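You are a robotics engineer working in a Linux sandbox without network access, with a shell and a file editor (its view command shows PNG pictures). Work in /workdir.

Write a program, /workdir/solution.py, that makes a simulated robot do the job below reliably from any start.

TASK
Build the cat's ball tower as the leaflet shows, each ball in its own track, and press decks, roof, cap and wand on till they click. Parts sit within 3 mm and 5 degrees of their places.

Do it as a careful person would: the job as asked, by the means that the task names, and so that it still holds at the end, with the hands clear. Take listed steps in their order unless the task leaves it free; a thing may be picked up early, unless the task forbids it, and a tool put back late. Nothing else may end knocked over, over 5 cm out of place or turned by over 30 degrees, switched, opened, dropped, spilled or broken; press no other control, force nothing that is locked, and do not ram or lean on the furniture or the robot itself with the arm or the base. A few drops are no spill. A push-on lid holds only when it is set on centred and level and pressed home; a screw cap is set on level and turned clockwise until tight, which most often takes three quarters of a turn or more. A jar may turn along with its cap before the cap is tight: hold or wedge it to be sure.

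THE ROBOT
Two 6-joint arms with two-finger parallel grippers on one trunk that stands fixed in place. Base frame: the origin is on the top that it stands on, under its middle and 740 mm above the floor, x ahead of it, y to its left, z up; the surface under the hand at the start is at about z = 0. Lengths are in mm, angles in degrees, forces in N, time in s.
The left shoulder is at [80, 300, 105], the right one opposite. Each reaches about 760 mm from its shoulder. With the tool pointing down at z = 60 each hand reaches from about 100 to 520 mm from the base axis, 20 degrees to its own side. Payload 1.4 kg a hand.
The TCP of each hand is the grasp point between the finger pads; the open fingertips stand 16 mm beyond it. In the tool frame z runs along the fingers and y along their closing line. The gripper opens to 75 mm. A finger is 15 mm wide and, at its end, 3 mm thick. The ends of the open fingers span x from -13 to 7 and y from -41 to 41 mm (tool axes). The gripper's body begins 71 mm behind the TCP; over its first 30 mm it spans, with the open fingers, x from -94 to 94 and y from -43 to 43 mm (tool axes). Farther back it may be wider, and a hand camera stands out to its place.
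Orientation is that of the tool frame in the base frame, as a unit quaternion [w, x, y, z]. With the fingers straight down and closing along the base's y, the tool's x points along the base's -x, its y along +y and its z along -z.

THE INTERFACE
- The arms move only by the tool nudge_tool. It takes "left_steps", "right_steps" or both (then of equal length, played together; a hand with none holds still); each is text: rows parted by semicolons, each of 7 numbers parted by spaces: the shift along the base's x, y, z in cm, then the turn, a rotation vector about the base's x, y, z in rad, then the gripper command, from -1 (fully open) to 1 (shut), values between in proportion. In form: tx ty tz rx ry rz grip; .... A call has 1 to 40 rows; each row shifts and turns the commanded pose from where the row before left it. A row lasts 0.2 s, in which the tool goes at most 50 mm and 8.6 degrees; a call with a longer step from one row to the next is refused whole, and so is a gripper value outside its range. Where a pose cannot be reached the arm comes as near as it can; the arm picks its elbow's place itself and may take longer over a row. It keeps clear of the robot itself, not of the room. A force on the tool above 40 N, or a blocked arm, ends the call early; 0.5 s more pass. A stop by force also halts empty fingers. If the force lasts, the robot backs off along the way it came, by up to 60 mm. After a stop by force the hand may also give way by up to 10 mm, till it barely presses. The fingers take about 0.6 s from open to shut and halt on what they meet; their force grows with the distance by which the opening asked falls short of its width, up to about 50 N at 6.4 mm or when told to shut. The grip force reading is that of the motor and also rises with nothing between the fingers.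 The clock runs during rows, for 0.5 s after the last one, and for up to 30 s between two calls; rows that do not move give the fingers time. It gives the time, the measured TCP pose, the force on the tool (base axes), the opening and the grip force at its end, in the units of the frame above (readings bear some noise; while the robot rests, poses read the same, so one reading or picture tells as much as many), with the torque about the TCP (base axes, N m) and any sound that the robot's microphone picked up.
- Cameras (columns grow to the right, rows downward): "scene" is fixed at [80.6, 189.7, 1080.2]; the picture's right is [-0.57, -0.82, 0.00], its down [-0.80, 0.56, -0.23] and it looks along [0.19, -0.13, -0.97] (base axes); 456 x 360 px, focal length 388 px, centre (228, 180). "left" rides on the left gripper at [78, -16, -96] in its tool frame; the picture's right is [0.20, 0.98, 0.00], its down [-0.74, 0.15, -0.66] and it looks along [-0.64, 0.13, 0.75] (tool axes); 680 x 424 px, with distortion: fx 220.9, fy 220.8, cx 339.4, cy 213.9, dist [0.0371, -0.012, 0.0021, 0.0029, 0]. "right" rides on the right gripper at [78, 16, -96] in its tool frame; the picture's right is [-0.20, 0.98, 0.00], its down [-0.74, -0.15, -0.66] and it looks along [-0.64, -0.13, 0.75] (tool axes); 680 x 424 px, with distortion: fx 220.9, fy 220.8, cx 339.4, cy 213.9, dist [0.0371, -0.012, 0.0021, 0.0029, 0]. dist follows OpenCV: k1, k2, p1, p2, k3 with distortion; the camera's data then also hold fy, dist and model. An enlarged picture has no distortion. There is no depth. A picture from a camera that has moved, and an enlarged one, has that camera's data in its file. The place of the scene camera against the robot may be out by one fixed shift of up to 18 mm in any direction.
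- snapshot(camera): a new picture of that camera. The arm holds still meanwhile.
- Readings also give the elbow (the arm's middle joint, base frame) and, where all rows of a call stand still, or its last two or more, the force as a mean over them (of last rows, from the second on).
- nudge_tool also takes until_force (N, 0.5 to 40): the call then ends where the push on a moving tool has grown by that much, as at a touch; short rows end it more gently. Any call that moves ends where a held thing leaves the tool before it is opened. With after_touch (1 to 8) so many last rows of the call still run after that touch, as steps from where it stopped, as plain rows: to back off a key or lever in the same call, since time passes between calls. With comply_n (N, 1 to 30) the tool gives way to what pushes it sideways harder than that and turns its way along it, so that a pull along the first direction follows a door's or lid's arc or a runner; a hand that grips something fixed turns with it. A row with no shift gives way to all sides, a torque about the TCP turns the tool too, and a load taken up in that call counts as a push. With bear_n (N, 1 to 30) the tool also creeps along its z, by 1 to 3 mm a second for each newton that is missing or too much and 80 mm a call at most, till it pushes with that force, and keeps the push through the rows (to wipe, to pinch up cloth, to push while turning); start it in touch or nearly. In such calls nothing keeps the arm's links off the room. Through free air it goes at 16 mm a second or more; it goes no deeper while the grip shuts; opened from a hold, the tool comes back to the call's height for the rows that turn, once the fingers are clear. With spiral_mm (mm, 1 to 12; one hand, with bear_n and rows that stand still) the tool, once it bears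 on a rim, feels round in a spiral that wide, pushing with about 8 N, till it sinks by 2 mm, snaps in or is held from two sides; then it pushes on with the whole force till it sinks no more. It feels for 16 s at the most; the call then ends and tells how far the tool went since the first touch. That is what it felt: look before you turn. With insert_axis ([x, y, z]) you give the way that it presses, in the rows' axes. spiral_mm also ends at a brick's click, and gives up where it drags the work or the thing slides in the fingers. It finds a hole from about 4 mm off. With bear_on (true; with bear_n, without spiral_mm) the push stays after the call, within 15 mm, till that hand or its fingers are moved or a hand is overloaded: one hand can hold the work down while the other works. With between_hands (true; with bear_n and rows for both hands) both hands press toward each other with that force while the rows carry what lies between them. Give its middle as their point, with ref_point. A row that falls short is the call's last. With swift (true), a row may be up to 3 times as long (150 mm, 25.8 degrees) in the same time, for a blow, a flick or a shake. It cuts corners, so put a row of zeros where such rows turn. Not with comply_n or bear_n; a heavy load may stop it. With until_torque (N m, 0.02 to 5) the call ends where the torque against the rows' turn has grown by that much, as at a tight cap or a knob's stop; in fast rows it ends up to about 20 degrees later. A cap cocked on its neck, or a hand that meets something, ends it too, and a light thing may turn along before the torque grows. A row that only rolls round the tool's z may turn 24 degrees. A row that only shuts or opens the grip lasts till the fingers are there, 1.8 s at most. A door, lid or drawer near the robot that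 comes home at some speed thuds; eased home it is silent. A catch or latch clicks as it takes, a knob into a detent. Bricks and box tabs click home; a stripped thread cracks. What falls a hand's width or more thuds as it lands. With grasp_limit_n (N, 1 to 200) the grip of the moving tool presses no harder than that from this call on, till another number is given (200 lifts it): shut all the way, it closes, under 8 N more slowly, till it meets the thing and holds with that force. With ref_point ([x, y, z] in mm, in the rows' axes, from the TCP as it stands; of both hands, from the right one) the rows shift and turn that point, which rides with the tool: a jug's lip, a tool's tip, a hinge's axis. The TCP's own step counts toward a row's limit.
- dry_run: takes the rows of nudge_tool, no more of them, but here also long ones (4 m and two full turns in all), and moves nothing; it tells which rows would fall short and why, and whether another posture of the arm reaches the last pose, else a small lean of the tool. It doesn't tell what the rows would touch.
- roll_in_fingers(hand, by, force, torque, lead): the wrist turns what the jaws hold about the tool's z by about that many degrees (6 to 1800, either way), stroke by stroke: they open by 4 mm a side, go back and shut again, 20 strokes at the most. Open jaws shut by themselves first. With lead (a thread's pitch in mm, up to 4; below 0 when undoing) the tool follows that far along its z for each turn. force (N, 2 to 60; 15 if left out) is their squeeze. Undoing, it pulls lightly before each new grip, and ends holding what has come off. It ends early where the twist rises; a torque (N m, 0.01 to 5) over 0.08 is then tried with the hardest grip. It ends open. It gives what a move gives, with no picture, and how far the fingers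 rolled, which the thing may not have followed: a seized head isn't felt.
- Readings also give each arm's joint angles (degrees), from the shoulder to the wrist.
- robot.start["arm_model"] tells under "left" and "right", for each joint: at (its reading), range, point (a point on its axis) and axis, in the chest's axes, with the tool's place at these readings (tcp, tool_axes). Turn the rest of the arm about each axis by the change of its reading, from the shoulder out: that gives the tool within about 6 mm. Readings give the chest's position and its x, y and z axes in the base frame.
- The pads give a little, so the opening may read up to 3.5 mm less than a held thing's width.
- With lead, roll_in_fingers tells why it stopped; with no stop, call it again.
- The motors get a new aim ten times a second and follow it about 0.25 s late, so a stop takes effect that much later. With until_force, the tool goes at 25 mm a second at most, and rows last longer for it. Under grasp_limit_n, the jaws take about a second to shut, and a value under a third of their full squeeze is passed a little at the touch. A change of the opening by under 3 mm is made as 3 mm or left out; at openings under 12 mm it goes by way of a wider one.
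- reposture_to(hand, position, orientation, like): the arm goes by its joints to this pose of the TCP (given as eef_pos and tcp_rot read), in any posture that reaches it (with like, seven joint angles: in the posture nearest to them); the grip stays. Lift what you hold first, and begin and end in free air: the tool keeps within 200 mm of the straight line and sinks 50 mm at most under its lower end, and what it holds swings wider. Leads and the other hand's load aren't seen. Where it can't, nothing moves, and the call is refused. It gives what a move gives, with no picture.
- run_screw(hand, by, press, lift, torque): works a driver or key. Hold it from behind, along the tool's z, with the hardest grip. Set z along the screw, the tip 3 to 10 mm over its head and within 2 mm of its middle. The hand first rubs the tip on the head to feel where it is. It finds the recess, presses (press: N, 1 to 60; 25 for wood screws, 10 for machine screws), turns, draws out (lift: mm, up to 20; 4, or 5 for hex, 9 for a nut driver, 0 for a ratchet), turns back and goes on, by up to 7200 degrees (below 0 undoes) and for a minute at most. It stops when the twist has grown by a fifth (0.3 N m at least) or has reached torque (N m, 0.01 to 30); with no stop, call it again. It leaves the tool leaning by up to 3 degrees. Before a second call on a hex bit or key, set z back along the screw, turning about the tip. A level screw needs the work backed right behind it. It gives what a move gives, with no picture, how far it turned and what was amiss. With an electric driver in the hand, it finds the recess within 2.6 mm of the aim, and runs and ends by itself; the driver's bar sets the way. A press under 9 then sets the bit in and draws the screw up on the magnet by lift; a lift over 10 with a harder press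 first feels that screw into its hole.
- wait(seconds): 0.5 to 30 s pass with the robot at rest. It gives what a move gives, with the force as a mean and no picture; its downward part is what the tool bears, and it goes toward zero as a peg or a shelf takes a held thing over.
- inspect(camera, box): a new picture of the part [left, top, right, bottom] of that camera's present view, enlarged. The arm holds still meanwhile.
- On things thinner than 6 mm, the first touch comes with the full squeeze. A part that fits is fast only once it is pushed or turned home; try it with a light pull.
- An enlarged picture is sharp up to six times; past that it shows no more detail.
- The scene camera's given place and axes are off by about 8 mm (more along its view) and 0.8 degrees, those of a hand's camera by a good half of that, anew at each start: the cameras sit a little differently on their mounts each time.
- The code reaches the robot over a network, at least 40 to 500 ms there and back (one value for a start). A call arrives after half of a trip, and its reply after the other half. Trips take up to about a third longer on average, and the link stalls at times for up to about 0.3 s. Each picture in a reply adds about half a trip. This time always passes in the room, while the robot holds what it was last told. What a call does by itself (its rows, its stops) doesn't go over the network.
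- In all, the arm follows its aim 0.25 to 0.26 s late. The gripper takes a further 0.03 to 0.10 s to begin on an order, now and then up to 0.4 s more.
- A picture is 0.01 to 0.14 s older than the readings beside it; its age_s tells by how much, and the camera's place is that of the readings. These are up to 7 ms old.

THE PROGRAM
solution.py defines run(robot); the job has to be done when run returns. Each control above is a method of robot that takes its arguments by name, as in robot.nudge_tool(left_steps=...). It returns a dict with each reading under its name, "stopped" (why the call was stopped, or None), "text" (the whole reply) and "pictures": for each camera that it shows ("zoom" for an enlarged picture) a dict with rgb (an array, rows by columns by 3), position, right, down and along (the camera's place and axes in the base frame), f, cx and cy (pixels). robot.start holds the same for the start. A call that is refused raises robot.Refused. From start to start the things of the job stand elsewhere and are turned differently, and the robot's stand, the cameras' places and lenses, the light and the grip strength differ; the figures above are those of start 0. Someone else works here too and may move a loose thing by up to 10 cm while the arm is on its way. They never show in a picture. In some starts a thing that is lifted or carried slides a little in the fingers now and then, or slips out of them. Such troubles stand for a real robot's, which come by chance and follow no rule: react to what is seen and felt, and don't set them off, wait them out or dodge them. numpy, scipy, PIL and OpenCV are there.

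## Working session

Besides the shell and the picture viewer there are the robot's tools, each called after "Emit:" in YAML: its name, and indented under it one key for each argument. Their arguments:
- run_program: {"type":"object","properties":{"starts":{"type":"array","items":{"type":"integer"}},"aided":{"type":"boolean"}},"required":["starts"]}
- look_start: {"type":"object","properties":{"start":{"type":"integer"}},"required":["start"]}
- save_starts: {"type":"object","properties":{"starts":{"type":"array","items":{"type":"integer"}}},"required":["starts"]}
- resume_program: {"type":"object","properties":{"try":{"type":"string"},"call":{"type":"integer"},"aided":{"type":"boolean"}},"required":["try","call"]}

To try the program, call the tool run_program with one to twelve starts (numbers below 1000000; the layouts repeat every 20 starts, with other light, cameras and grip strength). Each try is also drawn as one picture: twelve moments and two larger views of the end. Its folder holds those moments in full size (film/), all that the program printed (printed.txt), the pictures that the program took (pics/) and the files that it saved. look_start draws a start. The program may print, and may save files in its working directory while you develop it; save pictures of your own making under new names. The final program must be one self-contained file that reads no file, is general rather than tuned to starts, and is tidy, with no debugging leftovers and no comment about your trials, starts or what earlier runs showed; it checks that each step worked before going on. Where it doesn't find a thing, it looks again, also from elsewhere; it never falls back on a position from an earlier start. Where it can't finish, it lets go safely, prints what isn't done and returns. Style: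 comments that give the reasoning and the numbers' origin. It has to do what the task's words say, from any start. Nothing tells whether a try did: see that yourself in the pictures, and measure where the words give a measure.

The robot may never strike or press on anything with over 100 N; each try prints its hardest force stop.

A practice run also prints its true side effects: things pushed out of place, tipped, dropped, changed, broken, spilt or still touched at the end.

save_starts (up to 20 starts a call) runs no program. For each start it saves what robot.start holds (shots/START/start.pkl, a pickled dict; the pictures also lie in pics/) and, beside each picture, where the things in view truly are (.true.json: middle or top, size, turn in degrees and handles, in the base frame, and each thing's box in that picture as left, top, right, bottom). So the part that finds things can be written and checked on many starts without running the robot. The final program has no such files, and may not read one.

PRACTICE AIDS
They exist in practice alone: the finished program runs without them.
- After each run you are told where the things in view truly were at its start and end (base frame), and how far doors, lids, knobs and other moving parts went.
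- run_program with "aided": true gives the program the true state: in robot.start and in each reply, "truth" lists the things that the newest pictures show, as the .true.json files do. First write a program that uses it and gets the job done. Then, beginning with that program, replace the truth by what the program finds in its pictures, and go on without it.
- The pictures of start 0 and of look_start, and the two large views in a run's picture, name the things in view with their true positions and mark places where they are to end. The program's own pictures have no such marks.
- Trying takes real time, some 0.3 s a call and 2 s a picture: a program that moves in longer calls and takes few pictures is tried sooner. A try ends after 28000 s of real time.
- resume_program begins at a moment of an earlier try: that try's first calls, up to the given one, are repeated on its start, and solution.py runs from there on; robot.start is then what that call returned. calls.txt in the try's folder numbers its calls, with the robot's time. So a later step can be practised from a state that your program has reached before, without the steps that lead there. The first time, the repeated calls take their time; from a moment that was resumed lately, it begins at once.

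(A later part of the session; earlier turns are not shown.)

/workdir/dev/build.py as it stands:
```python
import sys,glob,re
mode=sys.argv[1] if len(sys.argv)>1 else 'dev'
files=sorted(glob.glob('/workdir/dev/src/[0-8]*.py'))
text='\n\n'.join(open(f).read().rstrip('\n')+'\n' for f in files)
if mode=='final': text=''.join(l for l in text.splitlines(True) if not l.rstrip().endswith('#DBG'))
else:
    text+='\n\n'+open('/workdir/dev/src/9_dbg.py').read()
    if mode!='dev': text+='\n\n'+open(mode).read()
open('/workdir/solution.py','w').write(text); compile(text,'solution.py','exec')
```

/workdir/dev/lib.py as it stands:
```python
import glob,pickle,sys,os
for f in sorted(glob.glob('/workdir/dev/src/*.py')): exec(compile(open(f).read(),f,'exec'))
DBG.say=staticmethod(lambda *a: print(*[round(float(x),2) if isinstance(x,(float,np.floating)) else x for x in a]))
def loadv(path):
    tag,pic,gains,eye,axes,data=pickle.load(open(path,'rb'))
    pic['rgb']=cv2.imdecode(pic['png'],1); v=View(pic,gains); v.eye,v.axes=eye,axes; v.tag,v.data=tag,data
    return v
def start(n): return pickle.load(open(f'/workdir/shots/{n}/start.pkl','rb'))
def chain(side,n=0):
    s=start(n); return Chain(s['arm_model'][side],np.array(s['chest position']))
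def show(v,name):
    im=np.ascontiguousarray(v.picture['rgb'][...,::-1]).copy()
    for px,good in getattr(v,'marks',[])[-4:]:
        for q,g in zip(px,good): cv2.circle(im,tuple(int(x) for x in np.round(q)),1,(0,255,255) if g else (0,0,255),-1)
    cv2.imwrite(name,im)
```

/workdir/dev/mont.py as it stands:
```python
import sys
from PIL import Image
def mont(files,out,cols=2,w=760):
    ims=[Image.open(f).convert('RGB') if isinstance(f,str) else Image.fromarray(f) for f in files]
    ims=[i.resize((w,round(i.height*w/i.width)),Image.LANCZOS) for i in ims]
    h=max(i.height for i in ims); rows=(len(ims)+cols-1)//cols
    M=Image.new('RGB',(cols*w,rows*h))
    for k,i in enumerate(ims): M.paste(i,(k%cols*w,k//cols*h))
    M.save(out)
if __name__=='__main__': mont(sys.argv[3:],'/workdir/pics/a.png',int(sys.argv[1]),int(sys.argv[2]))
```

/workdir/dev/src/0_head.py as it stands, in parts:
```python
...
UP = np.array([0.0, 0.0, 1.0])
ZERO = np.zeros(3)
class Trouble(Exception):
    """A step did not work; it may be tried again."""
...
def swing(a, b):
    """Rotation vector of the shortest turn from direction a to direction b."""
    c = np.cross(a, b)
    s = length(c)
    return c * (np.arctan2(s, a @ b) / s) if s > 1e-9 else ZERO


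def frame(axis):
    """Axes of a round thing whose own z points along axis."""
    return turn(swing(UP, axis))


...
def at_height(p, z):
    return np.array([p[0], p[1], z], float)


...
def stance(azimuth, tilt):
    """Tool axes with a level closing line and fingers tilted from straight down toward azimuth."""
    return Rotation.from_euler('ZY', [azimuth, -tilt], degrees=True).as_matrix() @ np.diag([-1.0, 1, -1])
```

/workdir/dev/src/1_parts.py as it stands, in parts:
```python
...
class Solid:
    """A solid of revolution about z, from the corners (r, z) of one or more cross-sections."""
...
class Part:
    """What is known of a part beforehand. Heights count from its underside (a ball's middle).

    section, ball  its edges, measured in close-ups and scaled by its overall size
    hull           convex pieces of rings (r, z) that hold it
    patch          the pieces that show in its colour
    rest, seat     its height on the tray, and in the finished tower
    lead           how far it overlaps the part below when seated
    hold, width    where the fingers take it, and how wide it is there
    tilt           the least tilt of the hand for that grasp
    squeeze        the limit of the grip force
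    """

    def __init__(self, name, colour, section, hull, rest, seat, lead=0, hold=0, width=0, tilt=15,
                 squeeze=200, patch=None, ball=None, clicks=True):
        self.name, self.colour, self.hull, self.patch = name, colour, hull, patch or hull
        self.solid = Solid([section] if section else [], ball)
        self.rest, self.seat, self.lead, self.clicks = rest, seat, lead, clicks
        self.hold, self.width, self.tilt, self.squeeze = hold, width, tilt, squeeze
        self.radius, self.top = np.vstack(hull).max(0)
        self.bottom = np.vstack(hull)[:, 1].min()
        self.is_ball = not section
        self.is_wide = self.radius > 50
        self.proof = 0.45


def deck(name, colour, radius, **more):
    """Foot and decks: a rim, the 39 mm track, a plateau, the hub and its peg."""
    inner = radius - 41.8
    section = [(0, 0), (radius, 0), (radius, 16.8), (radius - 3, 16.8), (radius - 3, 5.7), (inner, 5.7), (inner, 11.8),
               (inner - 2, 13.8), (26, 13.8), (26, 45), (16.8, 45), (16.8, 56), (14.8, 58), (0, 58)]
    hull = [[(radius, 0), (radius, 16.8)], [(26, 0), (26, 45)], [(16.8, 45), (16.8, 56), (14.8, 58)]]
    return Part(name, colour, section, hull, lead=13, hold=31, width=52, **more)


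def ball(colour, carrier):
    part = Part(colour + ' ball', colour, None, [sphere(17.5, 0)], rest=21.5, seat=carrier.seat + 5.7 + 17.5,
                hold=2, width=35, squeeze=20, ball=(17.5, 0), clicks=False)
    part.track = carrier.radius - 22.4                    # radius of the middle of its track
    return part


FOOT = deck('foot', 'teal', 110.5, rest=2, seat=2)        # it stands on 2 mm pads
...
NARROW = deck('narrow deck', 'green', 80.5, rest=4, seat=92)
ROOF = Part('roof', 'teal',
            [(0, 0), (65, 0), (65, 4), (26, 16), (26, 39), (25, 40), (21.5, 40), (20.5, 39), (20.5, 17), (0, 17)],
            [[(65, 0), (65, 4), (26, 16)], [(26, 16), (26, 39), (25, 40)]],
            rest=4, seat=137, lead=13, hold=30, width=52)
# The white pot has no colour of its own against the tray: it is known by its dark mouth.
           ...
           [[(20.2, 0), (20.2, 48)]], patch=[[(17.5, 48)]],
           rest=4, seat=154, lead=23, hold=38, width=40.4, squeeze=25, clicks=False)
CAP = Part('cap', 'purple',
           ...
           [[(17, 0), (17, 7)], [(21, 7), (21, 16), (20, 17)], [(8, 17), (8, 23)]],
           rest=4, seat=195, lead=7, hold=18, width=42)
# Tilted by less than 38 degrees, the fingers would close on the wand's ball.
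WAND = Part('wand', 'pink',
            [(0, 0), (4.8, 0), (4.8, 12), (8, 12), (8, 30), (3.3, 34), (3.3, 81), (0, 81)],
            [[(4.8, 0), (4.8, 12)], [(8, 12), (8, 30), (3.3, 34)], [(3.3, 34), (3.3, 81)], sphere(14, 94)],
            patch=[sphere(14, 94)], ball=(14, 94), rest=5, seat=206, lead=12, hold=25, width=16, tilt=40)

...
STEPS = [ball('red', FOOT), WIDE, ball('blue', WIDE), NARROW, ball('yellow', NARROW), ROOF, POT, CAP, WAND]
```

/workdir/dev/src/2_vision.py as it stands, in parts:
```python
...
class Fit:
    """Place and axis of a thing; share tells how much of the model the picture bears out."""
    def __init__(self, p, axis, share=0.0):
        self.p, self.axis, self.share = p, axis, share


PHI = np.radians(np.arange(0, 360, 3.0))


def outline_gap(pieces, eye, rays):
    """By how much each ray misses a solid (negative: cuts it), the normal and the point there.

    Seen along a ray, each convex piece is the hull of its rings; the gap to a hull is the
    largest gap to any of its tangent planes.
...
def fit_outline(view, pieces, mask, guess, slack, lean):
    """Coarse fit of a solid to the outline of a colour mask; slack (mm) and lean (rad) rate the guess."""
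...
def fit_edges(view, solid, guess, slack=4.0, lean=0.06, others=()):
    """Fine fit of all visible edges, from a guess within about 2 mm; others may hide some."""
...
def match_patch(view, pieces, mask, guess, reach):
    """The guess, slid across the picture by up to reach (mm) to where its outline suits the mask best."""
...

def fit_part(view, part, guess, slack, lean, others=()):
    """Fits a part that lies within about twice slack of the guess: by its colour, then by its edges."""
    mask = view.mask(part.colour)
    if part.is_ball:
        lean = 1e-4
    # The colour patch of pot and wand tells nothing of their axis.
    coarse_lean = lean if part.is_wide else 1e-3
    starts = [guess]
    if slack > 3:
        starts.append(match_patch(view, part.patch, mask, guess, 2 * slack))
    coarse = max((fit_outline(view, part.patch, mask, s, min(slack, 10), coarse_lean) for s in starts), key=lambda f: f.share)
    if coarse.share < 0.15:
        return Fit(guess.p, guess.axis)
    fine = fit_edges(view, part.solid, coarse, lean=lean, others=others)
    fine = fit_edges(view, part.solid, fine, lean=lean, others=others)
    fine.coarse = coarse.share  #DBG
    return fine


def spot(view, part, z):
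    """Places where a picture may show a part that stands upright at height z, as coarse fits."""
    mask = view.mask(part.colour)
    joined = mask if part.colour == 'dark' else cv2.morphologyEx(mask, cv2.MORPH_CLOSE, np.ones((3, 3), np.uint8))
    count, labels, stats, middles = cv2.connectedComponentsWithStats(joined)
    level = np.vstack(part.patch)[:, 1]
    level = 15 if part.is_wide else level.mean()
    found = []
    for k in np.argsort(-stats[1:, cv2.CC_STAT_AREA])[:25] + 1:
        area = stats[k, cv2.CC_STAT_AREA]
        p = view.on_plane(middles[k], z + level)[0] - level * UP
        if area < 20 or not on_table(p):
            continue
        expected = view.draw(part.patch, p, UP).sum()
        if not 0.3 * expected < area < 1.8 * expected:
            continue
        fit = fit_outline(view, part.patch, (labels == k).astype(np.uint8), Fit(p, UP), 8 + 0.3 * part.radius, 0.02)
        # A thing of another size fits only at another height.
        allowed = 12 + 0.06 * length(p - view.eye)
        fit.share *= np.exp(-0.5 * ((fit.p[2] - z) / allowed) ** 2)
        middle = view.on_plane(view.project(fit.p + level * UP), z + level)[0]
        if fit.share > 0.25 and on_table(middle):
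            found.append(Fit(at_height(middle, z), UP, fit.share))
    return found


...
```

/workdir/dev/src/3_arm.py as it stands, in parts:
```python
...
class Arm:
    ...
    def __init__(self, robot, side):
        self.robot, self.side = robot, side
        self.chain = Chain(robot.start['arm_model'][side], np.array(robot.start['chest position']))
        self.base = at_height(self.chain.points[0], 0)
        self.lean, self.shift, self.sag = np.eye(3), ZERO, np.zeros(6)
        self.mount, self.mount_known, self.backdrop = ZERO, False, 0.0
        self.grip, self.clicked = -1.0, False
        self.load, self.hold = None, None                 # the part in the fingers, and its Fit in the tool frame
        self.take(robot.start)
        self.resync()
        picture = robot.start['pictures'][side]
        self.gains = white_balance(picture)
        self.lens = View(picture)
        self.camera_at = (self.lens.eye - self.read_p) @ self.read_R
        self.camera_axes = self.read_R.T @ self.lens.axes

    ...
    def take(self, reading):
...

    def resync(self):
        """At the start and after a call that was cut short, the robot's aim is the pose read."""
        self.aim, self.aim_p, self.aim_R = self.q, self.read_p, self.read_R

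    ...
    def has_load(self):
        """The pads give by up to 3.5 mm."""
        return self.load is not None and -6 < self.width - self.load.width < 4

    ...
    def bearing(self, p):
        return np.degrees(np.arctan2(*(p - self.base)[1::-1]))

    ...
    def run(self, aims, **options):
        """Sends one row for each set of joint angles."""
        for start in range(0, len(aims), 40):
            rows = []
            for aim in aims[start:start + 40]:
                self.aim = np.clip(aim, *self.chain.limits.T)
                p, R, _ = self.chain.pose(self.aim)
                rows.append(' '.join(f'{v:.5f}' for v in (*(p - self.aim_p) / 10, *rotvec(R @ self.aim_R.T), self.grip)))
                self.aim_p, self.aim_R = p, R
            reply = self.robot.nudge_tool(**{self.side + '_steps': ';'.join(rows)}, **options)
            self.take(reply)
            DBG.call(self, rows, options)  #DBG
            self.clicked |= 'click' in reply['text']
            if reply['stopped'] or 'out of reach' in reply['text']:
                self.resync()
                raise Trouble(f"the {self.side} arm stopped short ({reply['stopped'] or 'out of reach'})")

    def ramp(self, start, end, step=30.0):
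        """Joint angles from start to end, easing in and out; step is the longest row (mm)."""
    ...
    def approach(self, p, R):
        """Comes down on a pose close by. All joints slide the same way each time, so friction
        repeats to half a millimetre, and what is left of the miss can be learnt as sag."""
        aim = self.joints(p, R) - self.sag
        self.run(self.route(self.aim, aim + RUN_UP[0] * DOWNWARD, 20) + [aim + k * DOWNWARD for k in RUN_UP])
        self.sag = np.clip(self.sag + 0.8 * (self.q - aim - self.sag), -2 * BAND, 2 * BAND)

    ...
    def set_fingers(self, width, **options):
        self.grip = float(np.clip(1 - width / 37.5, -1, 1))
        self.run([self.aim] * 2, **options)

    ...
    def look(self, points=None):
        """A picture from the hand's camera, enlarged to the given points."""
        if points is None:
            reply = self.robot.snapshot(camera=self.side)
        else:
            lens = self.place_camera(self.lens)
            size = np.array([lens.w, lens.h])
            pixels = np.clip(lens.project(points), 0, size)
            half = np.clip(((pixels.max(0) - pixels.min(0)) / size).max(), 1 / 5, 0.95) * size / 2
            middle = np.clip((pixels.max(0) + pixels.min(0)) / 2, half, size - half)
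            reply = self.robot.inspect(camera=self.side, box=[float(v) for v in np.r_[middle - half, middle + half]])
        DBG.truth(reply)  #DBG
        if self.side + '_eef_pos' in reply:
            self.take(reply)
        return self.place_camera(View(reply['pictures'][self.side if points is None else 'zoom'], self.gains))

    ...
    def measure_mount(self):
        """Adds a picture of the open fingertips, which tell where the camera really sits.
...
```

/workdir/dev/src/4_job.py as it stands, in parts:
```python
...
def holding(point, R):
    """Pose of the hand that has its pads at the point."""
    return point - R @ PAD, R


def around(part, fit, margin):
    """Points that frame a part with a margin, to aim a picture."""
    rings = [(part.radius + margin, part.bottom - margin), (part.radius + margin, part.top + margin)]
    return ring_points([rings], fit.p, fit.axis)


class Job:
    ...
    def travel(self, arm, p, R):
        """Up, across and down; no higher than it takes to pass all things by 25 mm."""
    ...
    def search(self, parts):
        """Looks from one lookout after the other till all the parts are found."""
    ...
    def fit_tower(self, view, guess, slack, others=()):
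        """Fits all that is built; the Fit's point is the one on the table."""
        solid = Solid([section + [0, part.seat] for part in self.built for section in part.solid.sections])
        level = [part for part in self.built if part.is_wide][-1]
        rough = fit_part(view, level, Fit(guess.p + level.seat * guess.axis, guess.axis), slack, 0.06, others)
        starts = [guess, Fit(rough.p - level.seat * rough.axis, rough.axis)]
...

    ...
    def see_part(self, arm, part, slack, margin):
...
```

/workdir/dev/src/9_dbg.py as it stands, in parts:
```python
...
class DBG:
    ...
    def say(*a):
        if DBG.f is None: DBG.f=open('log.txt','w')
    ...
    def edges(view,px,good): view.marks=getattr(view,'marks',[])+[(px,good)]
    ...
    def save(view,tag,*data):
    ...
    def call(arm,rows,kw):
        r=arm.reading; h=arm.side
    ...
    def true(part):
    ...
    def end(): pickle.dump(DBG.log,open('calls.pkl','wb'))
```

```bash
cd /workdir && cat > dev/exp5.py <<'E'
def run(robot):
    job=Job(robot); arm=job.arms[1]; part=WAND
    try:
        arm.measure_mount()
        job.search([FOOT,NARROW,ROOF,WAND])
        place=job.places[part].p
        job.travel(arm, at_height(place, 165), stance(arm.bearing(place), 15))
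        view=job.see_part(arm, part, 15, 40)
        R=stance(arm.bearing(place)-20,42)
        job.travel(arm,*holding(job.places[part].p+135*UP,R))
        job.see_part(arm,part,10,20)
        for x,z in ((0,8),(-8,-6),(-16,-20),(0,-25),(-24,-32),(-10,-42),(-32,-44),(-44,-45),(-40,-30),(-48,-36),(-30,-12),(-40,-14),(-50,-22),(-56,-30)):
            for k in range(2):
                ballp=job.places[part].p+94*UP
                arm.approach(ballp-R@np.array([x,0,z]),R)
                if k==0:
                    try: job.see_part(arm,part,4,12)
                    except Trouble: job.places[part]=Fit(ballp-94*UP,UP)
            rel=(job.places[part].p+94*UP-arm.p)@arm.R
            arm.set_fingers(0,grasp_limit_n=12); w1=arm.width
            arm.set_fingers(0,grasp_limit_n=200); w2=arm.width
            v=arm.look(around(part,job.places[part],25)); 
            DBG.say('PROBE',x,z,rel,w1,w2,DBG.true(part),DBG.save(v,f'probe {x} {z}'))
            arm.set_fingers(75)
    finally: DBG.end()
E
python3 dev/build.py dev/exp5.py
```

```text
(no output)
```

Emit:
run_program:
  starts: [1]
  aided: true

```text
start 1: the program ran to its end; ended at 204 s after 113 calls; force stops 0; side effects: none; picture: runs/013_start1/film.png
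truly, at the start (base frame, mm): ball tower foot middle [372.0, -54.0, 30.0], turned -92.0 degrees; track ball middle [274.0, 274.0, 22.0], turned -87.0 degrees; track ball middle [278.0, 204.0, 22.0], turned -87.0 degrees; track ball middle [283.0, 134.0, 22.0], turned -87.0 degrees; catnip pot middle [266.0, -239.0, 28.0], turned -95.0 degrees; wide deck middle [431.0, 213.0, 33.0], turned -87.0 degrees; narrow deck middle [447.0, -321.0, 33.0], turned -95.0 degrees; tower roof middle [296.0, -370.0, 24.0], turned -95.0 degrees; vented cap middle [338.0, -246.0, 16.0], turned -95.0 degrees; teaser wand middle [491.0, -433.0, 59.0], turned -95.0 degrees; parts tray middle [380.0, -335.0, 9.0], turned -95.0 degrees; parts tray middle [386.0, 210.0, 7.0], turned -87.0 degrees; leaflet middle [664.0, 256.0, 133.0], turned -90.0 degrees; orange t-shirt middle [673.0, -141.0, 32.0], its own corners (two of the hem, then the upper outer ends) [[594.0, -145.0, 1.0], [666.0, -137.0, 1.0], [722.0, -239.0, 1.0], [618.0, -64.0, 1.0]], the middle of its top edge [757.0, -164.0, 5.0], 21% lying open
truly, at the end (base frame, mm): ball tower foot middle [372.0, -54.0, 30.0], turned -92.0 degrees; track ball middle [274.0, 274.0, 22.0], turned -87.0 degrees; track ball middle [278.0, 204.0, 22.0], turned -87.0 degrees; track ball middle [283.0, 134.0, 22.0], turned -87.0 degrees; catnip pot middle [266.0, -239.0, 28.0], turned -95.0 degrees; wide deck middle [431.0, 213.0, 33.0], turned -87.0 degrees; narrow deck middle [447.0, -321.0, 33.0], turned -95.0 degrees; tower roof middle [296.0, -370.0, 24.0], turned -95.0 degrees; vented cap middle [338.0, -246.0, 16.0], turned -95.0 degrees; teaser wand middle [491.0, -434.0, 59.0], turned -105.0 degrees; parts tray middle [380.0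, -335.0, 9.0], turned -95.0 degrees; parts tray middle [386.0, 210.0, 7.0], turned -87.0 degrees; orange t-shirt middle [673.0, -141.0, 32.0], its own corners (two of the hem, then the upper outer ends) [[594.0, -145.0, 1.0], [666.0, -137.0, 1.0], [722.0, -239.0, 1.0], [618.0, -64.0, 1.0]], the middle of its top edge [757.0, -164.0, 5.0], 21% lying open; leaflet middle [664.0, 256.0, 133.0], turned -90.0 degrees
```

```bash
cd /workdir && grep PROBE runs/013_start1/log.txt | cut -c1-150; python3 dev/mont.py 4 340 $(grep PROBE runs/013_start1/log.txt | sed 's/.*\[v\([0-9]*\)\]/\1/' | xargs printf 'runs/013_start1/v/%03d.jpg ')
```

```text
PROBE 0 8 [-2.2 -0.1  7.6] 26.2 25.9 TRUE [492.0, -432.0] 5.0 tilt 2 [v13]
PROBE -8 -6 [-5.8 -0.7 -4.2] 25.9 25.4 TRUE [492.0, -432.0] 5.0 tilt 2 [v15]
PROBE -16 -20 [-15.6  -0.1 -19.5] 24.0 24.0 TRUE [491.0, -432.0] 5.0 tilt 2 [v17]
PROBE 0 -25 [  0.1  -0.5 -24.7] 23.2 23.2 TRUE [491.0, -431.0] 5.0 tilt 2 [v19]
PROBE -24 -32 [-23.1  -0.  -31.4] 22.4 22.4 TRUE [491.0, -433.0] 5.0 tilt 1 [v21]
PROBE -10 -42 [ -9.7  -0.2 -42.5] 21.1 21.1 TRUE [491.0, -432.0] 5.0 tilt 2 [v23]
PROBE -32 -44 [-32.2   0.4 -43.9] 20.8 20.8 TRUE [492.0, -432.0] 5.0 tilt 2 [v25]
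PROBE -44 -45 [-42.4   0.9 -45.4] 20.5 20.5 TRUE [492.0, -432.0] 5.0 tilt 2 [v27]
PROBE -40 -30 [-39.7   1.3 -30. ] 22.7 22.7 TRUE [491.0, -433.0] 5.0 tilt 1 [v29]
PROBE -48 -36 [-48.    0.1 -34.8] 21.6 21.6 TRUE [491.0, -432.0] 5.0 tilt 1 [v31]
PROBE -30 -12 [-29.   -0.  -11.8] 24.6 24.3 TRUE [491.0, -433.0] 5.0 tilt 1 [v33]
PROBE -40 -14 [-38.7  -0.  -13.7] 0.0 0.0 TRUE [497.0, -436.0] 4.0 tilt 8 [v35]
PROBE -50 -22 [-49.6  -1.1 -20.5] 21.9 21.9 TRUE [491.0, -435.0] 5.0 tilt 2 [v37]
PROBE -56 -30 [-56.2   1.5 -30.3] 21.1 21.1 TRUE [492.0, -433.0] 5.0 tilt 1 [v39]
```

View /workdir/pics/a.png

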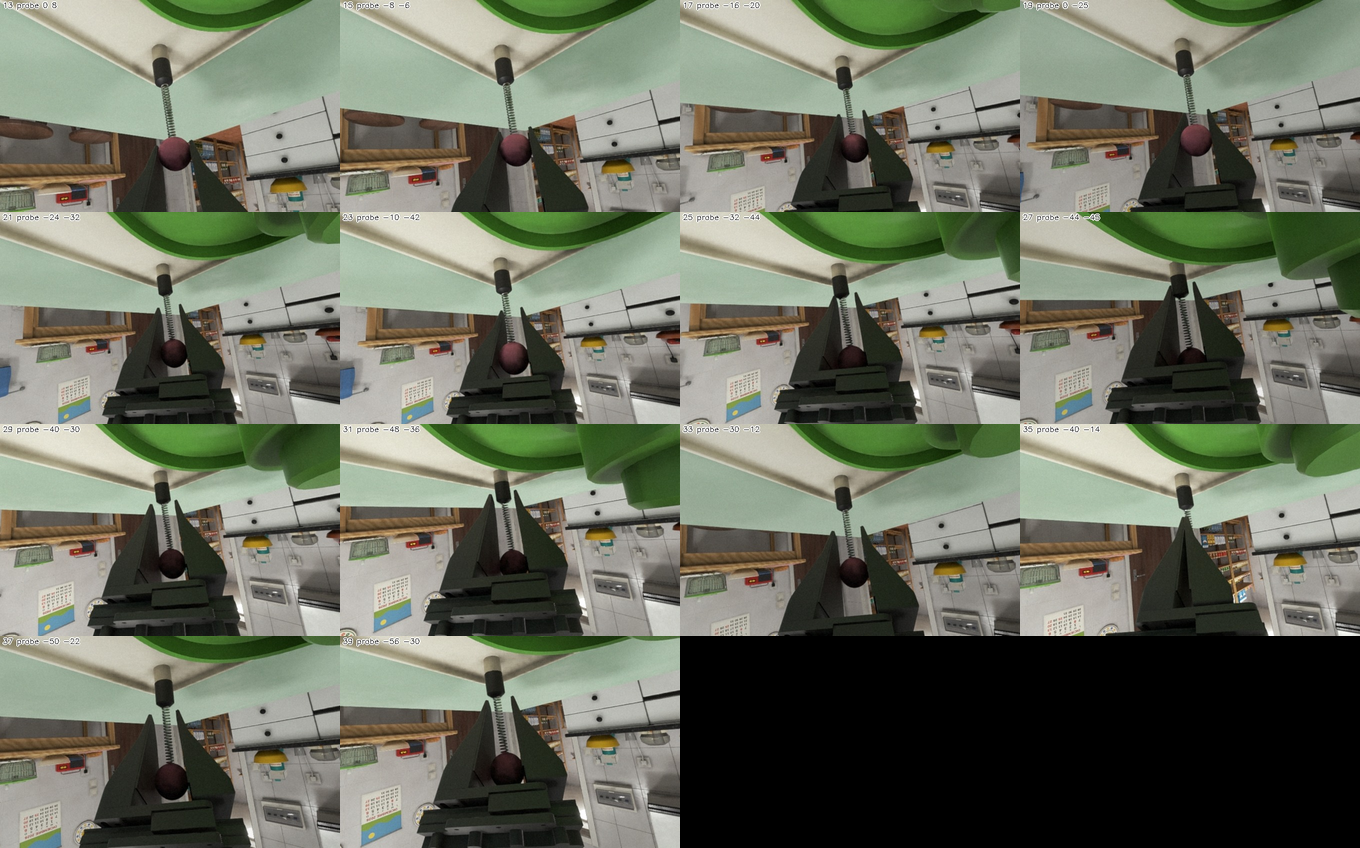

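```bash
cd /workdir
grep -v "sight" runs/012_start1/log.txt | awk '/===== wide/,/===== blue/' | cut -c1-170 | head -40;  grep -v "sight" runs/012_start1/log.txt | awk '/===== cap/,/===== wand/' | cut -c1-170 | head -32
```

```text
===== wide deck left 19
     . 56.1 r 6 [ 239.2 -157.8  174.7] e [-0.8 -2.5 -0.3] [-0.6 -0.  -0.2] F [-0.9  0.7  0.1] w 75.1 
tower right [  8.1 -21.7  -0.6] 0.38 0.86 TRUE [372.0, -54.0] 0.0 tilt 0 [v29]
     . 60.4 l 17 [436.3 209.6 110.5] e [ 4.  -1.8 -3.6] [ 0.4 -0.  -0.1] F [ 1.9 -1.   0.7] w 75.1 
see left wide deck [431.3 216.7   2.9] [-0.8  5.2 -1.1] 0.48 0.86 TRUE [431.0, 213.0] 4.0 tilt 0 [v30]
grasp wide deck tilt 19 offset 0 room 53.62 0
     . 62.9 l 8 [429.  214.6 103.2] e [-0.  -1.7 -1.5] [ 0.2  0.5 -0.1] F [ 1.1 -0.4  0.3] w 75.1 
see left wide deck [431.7 215.6   3.1] [ 0.4 -0.2 -0.9] 0.14 0.82 TRUE [431.0, 213.0] 4.0 tilt 0 [v31]
     . 65.9 l 11 [429.4 214.9  80.7] e [ 0.1 -1.   1. ] [-0.4 -0.1  0.1] F [-0.7  1.3  1. ] w 75.1 
see left wide deck [430.9 214.    4.3] [-0.7 -1.4  0.3] 0.15 0.82 TRUE [431.0, 213.0] 4.0 tilt 0 [v32]
     . 68.9 l 11 [427.7 216.1  43. ] e [-0.6  0.9  1.4] [-0.4  0.   0.1] F [-1.   1.1  0.6] w 75.1 
     . 70.6 l 2 [427.7 215.9  43. ] e [-0.6  0.7  1.4] [-0.4  0.   0.2] F [-1.2  0.9  0.2] w 50.8 
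     . 73.2 l 10 [426.3 216.   79.6] e [-2.   0.6 -7.1] [-0.   1.5  0.1] F [ 1.7  0.5 -1.8] w 50.8 
load wide deck [-0.3 -0.3 -0.2] [-0.  -0.2  0. ] pad [-1.1 -0.3  8.6] 0.79 TRUE [430.0, 214.0] 37.0 tilt 2 [v33]
     . 79.6 l 28 [379.4 -68.3 135.5] e [0.1 0.4 3.5] [-0.6  0.3 -0.3] F [-5.7  6.8 -4.3] w 50.8 
load wide deck [0.1 0.  0. ] [ 0.   0.1 -0. ] pad [-1.1 -0.3  8.6] 0.78 TRUE [379.0, -80.0] 90.0 tilt 3 [v34]
gauge wide deck [  8.3 -26.6  47.7] [-1.8 -2.2]
     . 83.5 l 13 [370.6 -42.4 110.5] e [-1.2  1.2 -2.6] [0.5 0.5 0.2] F [-3.7  3.6 -3.9] w 50.8 
gauge wide deck [ 0.2  2.9 22.6] [1.1 0.2]
     . 87.1 l 12 [370.1 -44.3 106.5] e [-1.1  1.5 -1.1] [-0.   0.5  0.2] F [-3.9  3.4 -2.7] w 50.8 
gauge wide deck [-0.3 -0.4 19.1] [-0.2  0.1]
     . 89.2 l 5 [370.4 -44.2 100. ] e [-0.6  1.4  9.1] [-0.8 -0.4  0.2] F [-0.5  1.3  0.3] w 50.8 
gauge wide deck [-0.6  0.  12.4] [0.6 0.6]
     . 91.9 l 8 [371.5 -43.6  90. ] e [0.1 2.3 1.4] [0.4 0.4 0.2] F [ 2.6 -3.   3.2] w 50.8 
gauge wide deck [2.6 0.8 1.2] [-0.4 -0.6]
     . 94.0 l 5 [371.7 -42.8  88.9] e [ 7.5 -8.1 25.2] [-3.8 -2.9  0.1] F [-4.2  4.3  4.3] w 50.8 
gauge wide deck [1.  0.4 2.4] [ 0.2 -0.3]
     . 96.2 l 5 [371.7 -42.2  87.8] e [ 17.1 -19.2  49.8] [-7.7 -6.4  0.2] F [-0.7  0.3 13.9] w 50.8 
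gauge wide deck [1.  0.5 2.3] [ 0.2 -0.3]
     . 98.3 l 5 [370.6 -41.9  85.9] e [ 26.7 -31.6  71.6] [-11.6  -9.8   0.2] F [-2.3  2.5 20.9] w 50.8  heard: snap
gauge wide deck [0.8 0.5 1.3] [ 0.2 -0.3]
     . 100.5 l 5 [369.2 -39.7  79.2] e [ 36.8 -43.2  86.6] [-14.7 -12.5   0.2] F [-0.8  0.9 27.8] w 50.8 
gauge wide deck [0.9 0.5 1.2] [ 0.2 -0.3]
     . 103.8 l 11 [371.8 -43.2  88.5] e [ 1.4 -2.   8.1] [-1.6 -0.5  0.3] F [-3.2  3.7 -0.1] w 50.8 
     . 105.0 l 2 [372.  -43.   88.4] e [ 1.6 -1.8  8. ] [-1.6 -0.5  0.3] F [-2.2  2.4 -0.7] w 74.8 
     . 107.2 l 8 [373.8 -45.3 140.1] e [ 0.9 -1.1  5.6] [-0.8 -0.1  0.1] F [0.1 1.  0.1] w 74.8 
     . 108.2 l 2 [373.7 -45.4 140.1] e [ 0.8 -1.2  5.6] [-0.8 -0.1  0.1] F [-1.1  2.   0.7] w 74.8 
===== blue ball left 15
===== cap right 35
     . 387.0 l 8 [292.1  38.2 276.1] e [2.3 1.9 0.6] [-0.3 -0.4  0.3] F [-0.7  0.6 -2.2] w 75.1 
tower left [ 3.6  9.5 -0.6] 0.08 0.86 TRUE [372.0, -54.0] 0.0 tilt 0 [v122]
     . 392.7 r 24 [ 332.8 -255.8  114.9] e [-0.7 -0.   0.2] [-0.1  0.  -0.3] F [-2.   0.8 -0.4] w 75.1 
see right cap [ 339.1 -249.5    3.7] [ 6.8  5.6 -0.3] 0.98 0.87 TRUE [338.0, -246.0] 4.0 tilt 0 [v123]
grasp cap tilt 35 offset 60 room 14.29 97
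     . 398.4 r 24 [ 337.8 -255.9   89.9] e [-0.9 -1.3 -1. ] [-0.4  0.7 -0.4] F [-2.7  1.1 -0.2] w 75.1 
see right cap [ 331.8 -243.1    3.8] [-7.2  6.4 -0.2] 3.47 0.89 TRUE [338.0, -246.0] 4.0 tilt 0 [v124]
     . 401.4 r 11 [ 331.6 -248.1   65.5] e [ 0.2  0.  -0.6] [ 0.6  0.5 -0.1] F [ 1.4 -1.2  0. ] w 75.1 
see right cap [ 332.4 -243.8    3. ] [ 0.6 -0.7 -1. ] 3.48 0.87 TRUE [338.0, -246.0] 4.0 tilt 0 [v125]
     . 403.5 r 2 [ 331.6 -248.1   66.5] e [ 0.2  0.  -0.6] [ 0.6  0.5 -0.1] F [ 0.4 -0.8 -0.5] w 57.0 
     . 406.3 r 11 [ 331.1 -247.3   28.8] e [ 0.   1.  -0.2] [ 0.6  0.4 -0.2] F [-1.  -0.4  0.5] w 57.0 
     . 408.0 r 2 [ 331.3 -247.3   29. ] e [0.2 1.  0. ] [ 0.7  0.3 -0.2] F [-0.7  0.1 -0.5] w 39.4 
     . 410.6 r 10 [ 330.6 -247.1   73.1] e [-0.6  1.  -1.1] [ 0.5  0.5 -0.2] F [ 1.1  0.1 -0.6] w 39.4 
load cap [ 0.7  1.4 -0.8] [-2.3 -1.5  1.6] pad [2.2 0.5 6.7] 0.77 TRUE [334.0, -245.0] 48.0 tilt 0 [v126]
     . 418.4 r 35 [373.4 -53.8 262.1] e [-2.7 -1.8 -1.4] [-0.   0.5  0.5] F [-2.7 -3.6 -4.9] w 39.4 
load cap [-0.1  0.   0.2] [-0.  0.  0.] pad [2.  0.5 6.9] 0.79 TRUE [372.0, -47.0] 239.0 tilt 0 [v127]
tower right [ -2.3 -10.2   1. ] 0.1 0.91 TRUE [372.0, -54.0] 0.0 tilt 0 [v128]
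gauge cap [ 0.2  7.5 41.3] [-0.3 -0.5]
     . 422.8 r 12 [367.1 -67.3 241.8] e [-1.6 -1.4 -0.6] [0.2 0.6 0. ] F [0.1 0.3 0.8] w 39.4 
gauge cap [-5.7 -6.3 21.9] [-0.1 -0.5]
     . 426.8 r 12 [369.1 -64.6 241.9] e [-1.  -1.3  0.3] [ 0.3  0.6 -0.1] F [0.6 0.4 0.7] w 39.4 
gauge cap [-4.  -3.3 21.4] [0.1 0.1]
     . 430.5 r 11 [372.5 -61.3 232.6] e [-0.1 -0.2  0.2] [ 0.4  0.4 -0.1] F [2.1 1.  1.6] w 39.4 
gauge cap [-0.6  0.  12.3] [-0.2  0.1]
     . 434.4 r 12 [371.  -62.8 232. ] e [-1.  -0.7 -0.1] [ 0.4  0.5 -0.2] F [2.3 0.7 3.1] w 39.4 
gauge cap [-2.  -1.4 11.9] [ 0.4 -0.2]
     . 436.9 r 5 [373.6 -61.  222.3] e [-2.  -1.6  4.8] [ 0.8 -0.1 -0.1] F [-1.1 -1.9  0.7] w 39.4 
gauge cap [ 0.  -0.4  2.1] [ 1.2 -0.3]
     . 439.3 r 4 [374.1 -60.6 222.1] e [ 0.3 -0.   2. ] [ 0.6  0.4 -0.1] F [2.3 2.3 4.8] w 39.4 
gauge cap [1.2 0.1 2.3] [1.1 0.1]
     . 441.8 r 5 [373.7 -61.1 220.9] e [12.6  9.6 27.3] [ 4.8 -5.7 -0.2] F [-0.3 -0.9  8.1] w 39.4 
```

```bash
cd /workdir && cp -r dev/src dev/src_v1 && python3 - <<'E'
import re
p='dev/src/1_parts.py'; s=open(p).read()
s=s.replace("""    hold, width    where the fingers take it, and how wide it is there
""","""    hold, width    where the fingers take it, and the opening that they then read
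    pad            the point between the fingers (tool frame) that goes on the hold
""")
s=s.replace("""                 squeeze=200, patch=None, ball=None, clicks=True):""","""                 pad=(0, 0, 8), squeeze=200, patch=None, ball=None, clicks=True):""")
s=s.replace("""        self.hold, self.width, self.tilt, self.squeeze = hold, width, tilt, squeeze
""","""        self.hold, self.width, self.tilt, self.squeeze = hold, width, tilt, squeeze
        self.pad = np.array(pad, float)
""")
s=s.replace("        self.proof = 0.45\n","")
s=s.replace("(26, 13.8), (26, 45), (16.8, 45)","(26, 13.8), (26, 46), (16.8, 46)").replace("[(26, 0), (26, 45)], [(16.8, 45),","[(26, 0), (26, 46)], [(16.8, 46),").replace("lead=13, hold=31, width=52","lead=12, hold=31, width=50.5")
s=s.replace("seat=carrier.seat + 5.7 + 17.5","seat=carrier.seat + 22.3").replace("hold=2, width=35,","hold=2, width=33,")
s=s.replace("seat=47","seat=48").replace("seat=92","seat=94").replace("seat=137, lead=13, hold=30, width=52","seat=140, lead=12, hold=30, width=50.5").replace("seat=154, lead=23, hold=38, width=40.4","seat=157, lead=23, hold=38, width=39").replace("seat=195, lead=7, hold=18, width=42","seat=198, lead=7, hold=18, width=40")
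s=s.replace("# Tilted by less than 38 degrees, the fingers would close on the wand's ball.","# The broad fingers cannot close on the wand's sleeve without meeting its ball, so they take the ball.\n# Held deep between them, where they stand 6 mm wider than they read, it keeps the wrist low.")
s=s.replace("rest=5, seat=206, lead=12, hold=25, width=16, tilt=40)","rest=5, seat=209, lead=12,\n            hold=94, width=22, pad=(-26, 0, -36), tilt=36)")
open(p,'w').write(s)

p='dev/src/3_arm.py'; s=open(p).read()
s=s.replace("""        self.load, self.hold = None, None                 # the part in the fingers, and its Fit in the tool frame
""","""        self.load, self.hold = None, None                 # the part in the fingers, and its Fit in the tool frame
        self.source = None                                # the pose in which it took that part
        self.tower = None                                 # the tower as this arm's readings have it
""")
s=s.replace('''        """The pads give by up to 3.5 mm."""
        return self.load is not None and -6 < self.width - self.load.width < 4''','''        return self.load is not None and abs(self.width - self.load.width) < 5''')
s=s.replace("""    def resync(self):""","""    def listen(self, reply):
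        heard = reply['text'].partition('heard:')[2]
        self.clicked |= 'snap' in heard or 'click' in heard

    def resync(self):""")
s=s.replace("""            rows = []
            for aim in aims[start:start + 40]:""","""            rows, before = [], (self.aim, self.aim_p, self.aim_R)
            for aim in aims[start:start + 40]:""")
s=s.replace("""            reply = self.robot.nudge_tool(**{self.side + '_steps': ';'.join(rows)}, **options)
            self.take(reply)
            DBG.call(self, rows, options)  #DBG
            self.clicked |= 'click' in reply['text']
""","""            try:
                reply = self.robot.nudge_tool(**{self.side + '_steps': ';'.join(rows)}, **options)
            except self.robot.Refused as refusal:
                self.aim, self.aim_p, self.aim_R = before
                raise Trouble(f'a move of the {self.side} arm was refused ({refusal})')
            self.take(reply)
            self.listen(reply)
            DBG.call(self, rows, options)  #DBG
""")
s=s.replace("""        if self.side + '_eef_pos' in reply:
            self.take(reply)
""","""        self.listen(reply)
""")
open(p,'w').write(s)
E
grep -n "w [0-9.]*" runs/012_start1/log.txt | awk '{for(i=1;i<=NF;i++) if($i=="w") print $(i+1)}' | uniq | tr '\n' ' '; head -5 runs/012_start1/log.txt | cut -c1-600
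```

```text
75.1 59.1 34.0 48.9 75.1 50.8 74.8 75.1 74.8 58.6 34.0 48.9 75.1 50.8 74.8 75.1 59.1 34.0 48.9 75.1 74.8 50.2 75.1 64.0 39.4 64.5 75.1 57.0 39.4 65.6 74.5 75.1 74.5 39.4 20.8 keys ['stopped', 'text', '3.35 times; it has an f, cx and cy of its own', 'truth', 'pictures']
mount left [-3.5  4.2 -0.2] 0.15
keys ['stopped', 'text', '3.34 times; it has an f, cx and cy of its own', 'truth', 'pictures']
mount right [-0.9  1.3 -0.2] 3.94
     . 4.3 l 17 [263.5 226.9 166.1] e [1.4 0.4 1.1] [-0.1 -0.1 -0.3] F [0.6 0.6 0.7] w 75.1 
```

```bash
cd /workdir && python3 - <<'E'
p='dev/src/2_vision.py'; s=open(p).read()
old=s[s.index("def fit_part("):s.index("def spot(")]
new='''def fit_part(view, part, guess, slack, lean, others=(), close=()):
    """Fits a part that lies within about twice slack of the guess: by its colour, then by its edges.

    close are further guesses, good enough to start on the edges at once.
    """
    mask = view.mask(part.colour)
    if part.is_ball:
        lean = 1e-4
    # The colour patch of pot and wand tells nothing of their axis.
    coarse_lean = lean if part.is_wide else 1e-3
    starts = [guess]
    if slack > 3:
        starts.append(match_patch(view, part.patch, mask, guess, 2 * slack))
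    coarse = max((fit_outline(view, part.patch, mask, s, min(slack, 10), coarse_lean) for s in starts), key=share)
    starts = list(close) + [coarse] * (coarse.share > 0.15)
    if not starts:
        return Fit(guess.p, guess.axis)
    fine = max((fit_edges(view, part.solid, start, lean=lean, others=others) for start in starts), key=share)
    return fit_edges(view, part.solid, fine, lean=lean, others=others)


'''
s=s.replace(old,new)
s=s.replace('''        self.p, self.axis, self.share = p, axis, share

''','''        self.p, self.axis, self.share = p, axis, share

    def raised(self, height):
        return Fit(self.p + height * self.axis, self.axis, self.share)


def share(fit):
    return fit.share

''')
open(p,'w').write(s)
E
cat > /tmp/t.py <<'E'
import sys,time; sys.path.insert(0,'dev')
from lib import *
allp=[FOOT]+STEPS
for n in list(range(107,122))+list(range(129,152)):
    v=loadv(f'runs/012_start1/v/{n:03d}.pkl')
    (gp,ga),(tp,ta),nb=v.data
    part=allp[nb]
    solid = Solid([section + [0, q.seat] for q in allp[:nb] for section in q.solid.sections])
    g=Fit(gp,ga); t0=time.time()
    if n in (119,120): g.p=g.p+[11,4,-2]
    tower=fit_edges(v,solid,Fit(tp,ta),others=[(part.solid,g)])
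    f=fit_part(v,part,g,8,0.05,[(solid,tower)],[g])
    A=frame(tower.axis)
    print(n,'own' if v.eye[1]<-54 else 'wat',part.name,((f.p-tower.p)@A-part.seat*UP).round(1),np.degrees(swing(tower.axis,f.axis))[:2].round(1),round(f.share,2),round(tower.share,2),round(time.time()-t0,1))
E
python3 /tmp/t.py
```

```text
Traceback (most recent call last):
  File "/tmp/t.py", line 12, in <module>
    f=fit_part(v,part,g,8,0.05,[(solid,tower)],[g])
  File "/workdir/dev/src/2_vision.py", line 258, in fit_part
    starts = list(close) + [coarse] * (coarse.share > 0.15)
                           ~~~~~~~~~^~~~~~~~~~~~~~~~~~~~~~~
TypeError: can't multiply sequence by non-int of type 'numpy.bool'
```

```bash
cd /workdir && sed -i 's/starts = list(close) + \[coarse\] \* (coarse.share > 0.15)/starts = list(close) + ([coarse] if coarse.share > 0.15 else [])/' dev/src/2_vision.py && python3 /tmp/t.py
```

```text
107 own catnip pot [ 4.4  7.  57. ] [-2.   0.2] 0.92 0.87 0.1
108 wat catnip pot [ 3.3  5.8 57.6] [1.3 1.6] 0.77 0.81 0.1
109 own catnip pot [-5.5 -3.5 37.7] [-0.  -0.2] 0.98 0.92 0.1
110 wat catnip pot [-5.1 -6.5 38.5] [ 0.7 -1. ] 0.69 0.82 0.1
111 own catnip pot [-4.1 -2.3 37.3] [0.  0.1] 0.97 0.93 0.1
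112 wat catnip pot [-3.8 -4.9 37.8] [ 2.2 -0.5] 0.7 0.82 0.1
113 own catnip pot [-1.2 -1.3 28.8] [0.2 0. ] 0.98 0.9 0.1
114 wat catnip pot [-1.6 -3.3 29.8] [ 1.  -1.1] 0.71 0.85 0.1
115 own catnip pot [ 0.2 -0.1 18.7] [-0.8  1.4] 0.98 0.94 0.1
116 wat catnip pot [-2.2  1.9 18.4] [-0.3 -0.1] 0.57 0.69 0.1
117 own catnip pot [-1.4 -0.9 -0. ] [ 0.5 -0.8] 0.98 0.71 0.1
118 wat catnip pot [-22.4   6.5   9.8] [-7.8 -0.1] 0.29 0.87 0.1
119 own catnip pot [-1.6 -1.  -0.1] [ 0.4 -0.7] 0.98 0.74 0.1
120 wat catnip pot [ 1.4 -1.7 -0. ] [ 0.5 -0.8] 0.47 0.87 0.1
121 wat catnip pot [-0.6 -0.1 -0.2] [-1.5 -1.7] 0.96 0.7 0.1
129 own cap [-2.3  6.6 41. ] [ 0.  -1.3] 0.81 0.78 0.1
130 wat cap [-2. 10. 41.] [-1.7 -1.7] 0.56 0.73 0.1
131 own cap [-7.  -6.4 20.6] [ 0.3 -1.5] 0.84 0.79 0.1
132 wat cap [-5.8 -6.3 21.1] [-1.7 -2.1] 0.56 0.72 0.1
133 own cap [-5.6 -4.  20.7] [ 0.4 -0.7] 0.84 0.81 0.1
134 wat cap [-7.5  0.2 21.6] [-0.6 -0.6] 0.56 0.72 0.1
135 own cap [-2.  -0.3 11.4] [ 0.2 -1.1] 0.87 0.81 0.1
136 wat cap [-2.2  1.6 11.9] [-1.7 -1.3] 0.59 0.75 0.1
137 own cap [-2.4 -1.  10.5] [ 0.8 -1.5] 0.83 0.78 0.1
138 wat cap [-3.5  0.1 11.5] [-1.2 -1.6] 0.59 0.74 0.1
139 own cap [-2.1 -0.6  1.4] [-0.5  0.5] 0.86 0.79 0.1
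140 wat cap [-4.   3.8  2.3] [-1.2  0.5] 0.5 0.74 0.1
141 own cap [-0.8 -0.2  1.2] [ 0.4 -0.5] 0.89 0.77 0.1
142 wat cap [-2.5  3.9  1.9] [-0.9 -0.7] 0.51 0.7 0.1
143 own cap [0.5 0.5 1.4] [0.1 0.8] 0.89 0.91 0.1
144 wat cap [-3.3  4.4  1.9] [-0.7 -0.6] 0.5 0.7 0.1
145 own cap [0.5 0.4 1.3] [-0.1  0.8] 0.88 0.91 0.1
146 wat cap [-3.   4.1  1.5] [-1.  -0.8] 0.52 0.71 0.1
147 own cap [-0.7  0.4 -0.3] [-0.1 -0.9] 0.85 0.73 0.1
148 wat cap [-2.6  3.3  0.3] [-1.1 -1.2] 0.5 0.72 0.1
149 own cap [-1.2  0.1 -0.5] [-0.1 -1.4] 0.87 0.76 0.1
150 wat cap [-2.2  2.9  0.2] [-1.3 -1.4] 0.52 0.71 0.1
151 wat cap [-3.7  3.1  0.6] [-1.2 -1.5] 0.79 0.73 0.1
```

```bash
cd /workdir && cat > /tmp/t.py <<'E'
import sys,time; sys.path.insert(0,'dev')
from lib import *
allp=[FOOT]+STEPS
class J: pass
for n in list(range(107,122,1))+list(range(129,152,1)):
    v=loadv(f'runs/012_start1/v/{n:03d}.pkl')
    (gp,ga),(tp,ta),nb=v.data
    part=allp[nb]; j=J(); j.built=allp[:nb]
    solid = Solid([section + [0, q.seat] for q in allp[:nb] for section in q.solid.sections])
    g=Fit(gp,ga); t0=time.time()
    if n in (119,120): g.p=g.p+[11,4,-2]
    tower=Job.fit_tower(j,v,Fit(tp,ta),6,[(part.solid,g)])
    t2=max((fit_edges(v,solid,Fit(tower.p+d,tower.axis),others=[(part.solid,g)]) for d in np.vstack([np.eye(3),-np.eye(3),ZERO])*2.5),key=share)
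    f=fit_part(v,part,g,8,0.05,[(solid,t2)],[g])
    A=frame(t2.axis)
    print(n,'own' if v.eye[1]<-54 else 'wat',part.name,((f.p-t2.p)@A-part.seat*UP).round(1),np.degrees(swing(t2.axis,f.axis))[:2].round(1),round(f.share,2),round(tower.share,2),round(t2.share,2),t2.raised(200).p-tower.raised(200).p,round(time.time()-t0,1))
    if n in (113,135,139,151): v.marks=[]; fit_edges(v,solid,t2,others=[(part.solid,f)]); fit_edges(v,part.solid,f,others=[(solid,t2)]); show(v,f'/tmp/s{n}.png')
E
python3 /tmp/t.py; python3 dev/mont.py 2 680 /tmp/s{113,135,139,151}.png
```

```text
107 own catnip pot [ 4.4  7.  57.1] [-2.   0.2] 0.92 0.87 0.88 [ 0.  0. -0.] 0.4
108 wat catnip pot [ 3.3  5.9 57.7] [1.2 1.6] 0.77 0.81 0.81 [ 0.  -0.1 -0.1] 0.6
109 own catnip pot [-5.5 -3.5 37.7] [-0.  -0.2] 0.98 0.92 0.93 [ 0.  0. -0.] 0.5
110 wat catnip pot [-5.1 -6.5 38.5] [ 0.7 -1. ] 0.69 0.82 0.82 [0. 0. 0.] 0.6
111 own catnip pot [-4.1 -2.3 37.3] [0. 0.] 0.97 0.93 0.93 [0. 0. 0.] 0.5
112 wat catnip pot [-3.8 -4.9 37.8] [ 2.2 -0.5] 0.7 0.82 0.83 [ 0.  0. -0.] 0.6
113 own catnip pot [-1.2 -1.3 28.8] [0.2 0. ] 0.98 0.9 0.91 [ 0.  0. -0.] 0.5
114 wat catnip pot [-1.6 -3.3 29.8] [ 1.  -1.1] 0.71 0.85 0.86 [ 0.  0. -0.] 0.6
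115 own catnip pot [ 0.2 -0.1 18.7] [-0.8  1.4] 0.98 0.95 0.95 [ 0. -0. -0.] 0.5
116 wat catnip pot [-0.4  0.4 18.7] [1.2 1.4] 0.57 0.86 0.86 [ 0. -0. -0.] 0.7
117 own catnip pot [-0.2 -0.3  0.2] [-0.1  0.4] 0.98 0.91 0.92 [ 0. -0.  0.] 0.6
118 wat catnip pot [-22.4   6.5   9.8] [-7.7 -0.1] 0.29 0.87 0.87 [ 0. -0. -0.] 0.7
119 own catnip pot [-0.3 -0.4  0.2] [-0.1  0.7] 0.98 0.94 0.94 [-0.  0.  0.] 0.5
120 wat catnip pot [ 1.4 -1.7 -0. ] [ 0.5 -0.8] 0.47 0.87 0.88 [-0.  0.  0.] 0.7
121 wat catnip pot [ 0.9 -1.3  0.1] [-0.3 -0.3] 0.96 0.88 0.89 [ 0.  0. -0.] 0.7
129 own cap [ 0.5  7.8 40.9] [-0.4 -0.2] 0.81 0.92 0.93 [-0. -0.  0.] 0.4
130 wat cap [ 1.6  6.5 41. ] [-0.5 -0.5] 0.56 0.93 0.94 [ 0. -0. -0.] 0.5
131 own cap [-5.1 -5.6 21.3] [-0.2 -0.1] 0.84 0.93 0.94 [-0. -0.  0.] 0.5
132 wat cap [-2.7 -9.4 20.8] [-0.5 -1. ] 0.56 0.93 0.93 [-0.  0.  0.] 0.6
133 own cap [-3.7 -3.2 21.2] [-0.   0.4] 0.84 0.91 0.92 [-0. -0.  0.] 0.5
134 wat cap [-4.3 -2.9 21.6] [0.6 0.6] 0.56 0.93 0.93 [-0.  0.  0.] 0.6
135 own cap [-0.4  0.3 12. ] [-0.2  0.3] 0.87 0.94 0.95 [ 0. -0. -0.] 0.5
136 wat cap [ 0.7 -1.1 11.9] [-0.5 -0.1] 0.59 0.92 0.92 [ 0. -0. -0.] 0.6
137 own cap [-1.  -0.7 11.3] [ 0.5 -0.1] 0.83 0.92 0.93 [-0. -0.  0.] 0.5
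138 wat cap [-0.7 -2.6 11.5] [-0.  -0.4] 0.59 0.92 0.93 [-0.  0.  0.] 0.6
139 own cap [-0.8 -0.3  2.1] [-0.8  1.9] 0.85 0.93 0.94 [ 0. -0. -0.] 0.5
140 wat cap [-1.3  1.3  2.4] [-0.2  1.7] 0.55 0.93 0.93 [ 0. -0. -0.] 0.6
141 own cap [0.5 0.3 1.8] [-0.1  0.9] 0.89 0.87 0.9 [-0. -0. -0.] 0.5
142 wat cap [0.2 1.6 2.1] [0.3 0.6] 0.56 0.91 0.92 [ 0. -0. -0.] 0.6
143 own cap [0.5 0.5 1.4] [0.  0.8] 0.89 0.91 0.91 [-0. -0. -0.] 0.5
144 wat cap [-0.6  2.   2. ] [0.3 0.6] 0.55 0.93 0.93 [-0.  0. -0.] 0.6
145 own cap [0.5 0.4 1.2] [-0.1  0.8] 0.88 0.91 0.91 [-0.  0.  0.] 0.5
146 wat cap [-0.3  1.8  1.7] [0.3 0.4] 0.56 0.93 0.93 [0. 0. 0.] 0.6
147 own cap [0.4 0.3 0.3] [-0.2  0.4] 0.84 0.91 0.92 [-0. -0.  0.] 0.5
148 wat cap [0.  1.  0.6] [0. 0.] 0.53 0.93 0.93 [-0.  0.  0.] 0.6
149 own cap [0.2 0.2 0.3] [-0.4  0.4] 0.87 0.92 0.93 [-0.  0.  0.] 0.5
150 wat cap [0.2 0.8 0.5] [-0.1 -0.1] 0.55 0.94 0.94 [-0.  0.  0.] 0.6
151 wat cap [-1.2  0.8  0.9] [ 0.1 -0.2] 0.86 0.92 0.93 [-0.  0.  0.] 0.6
```

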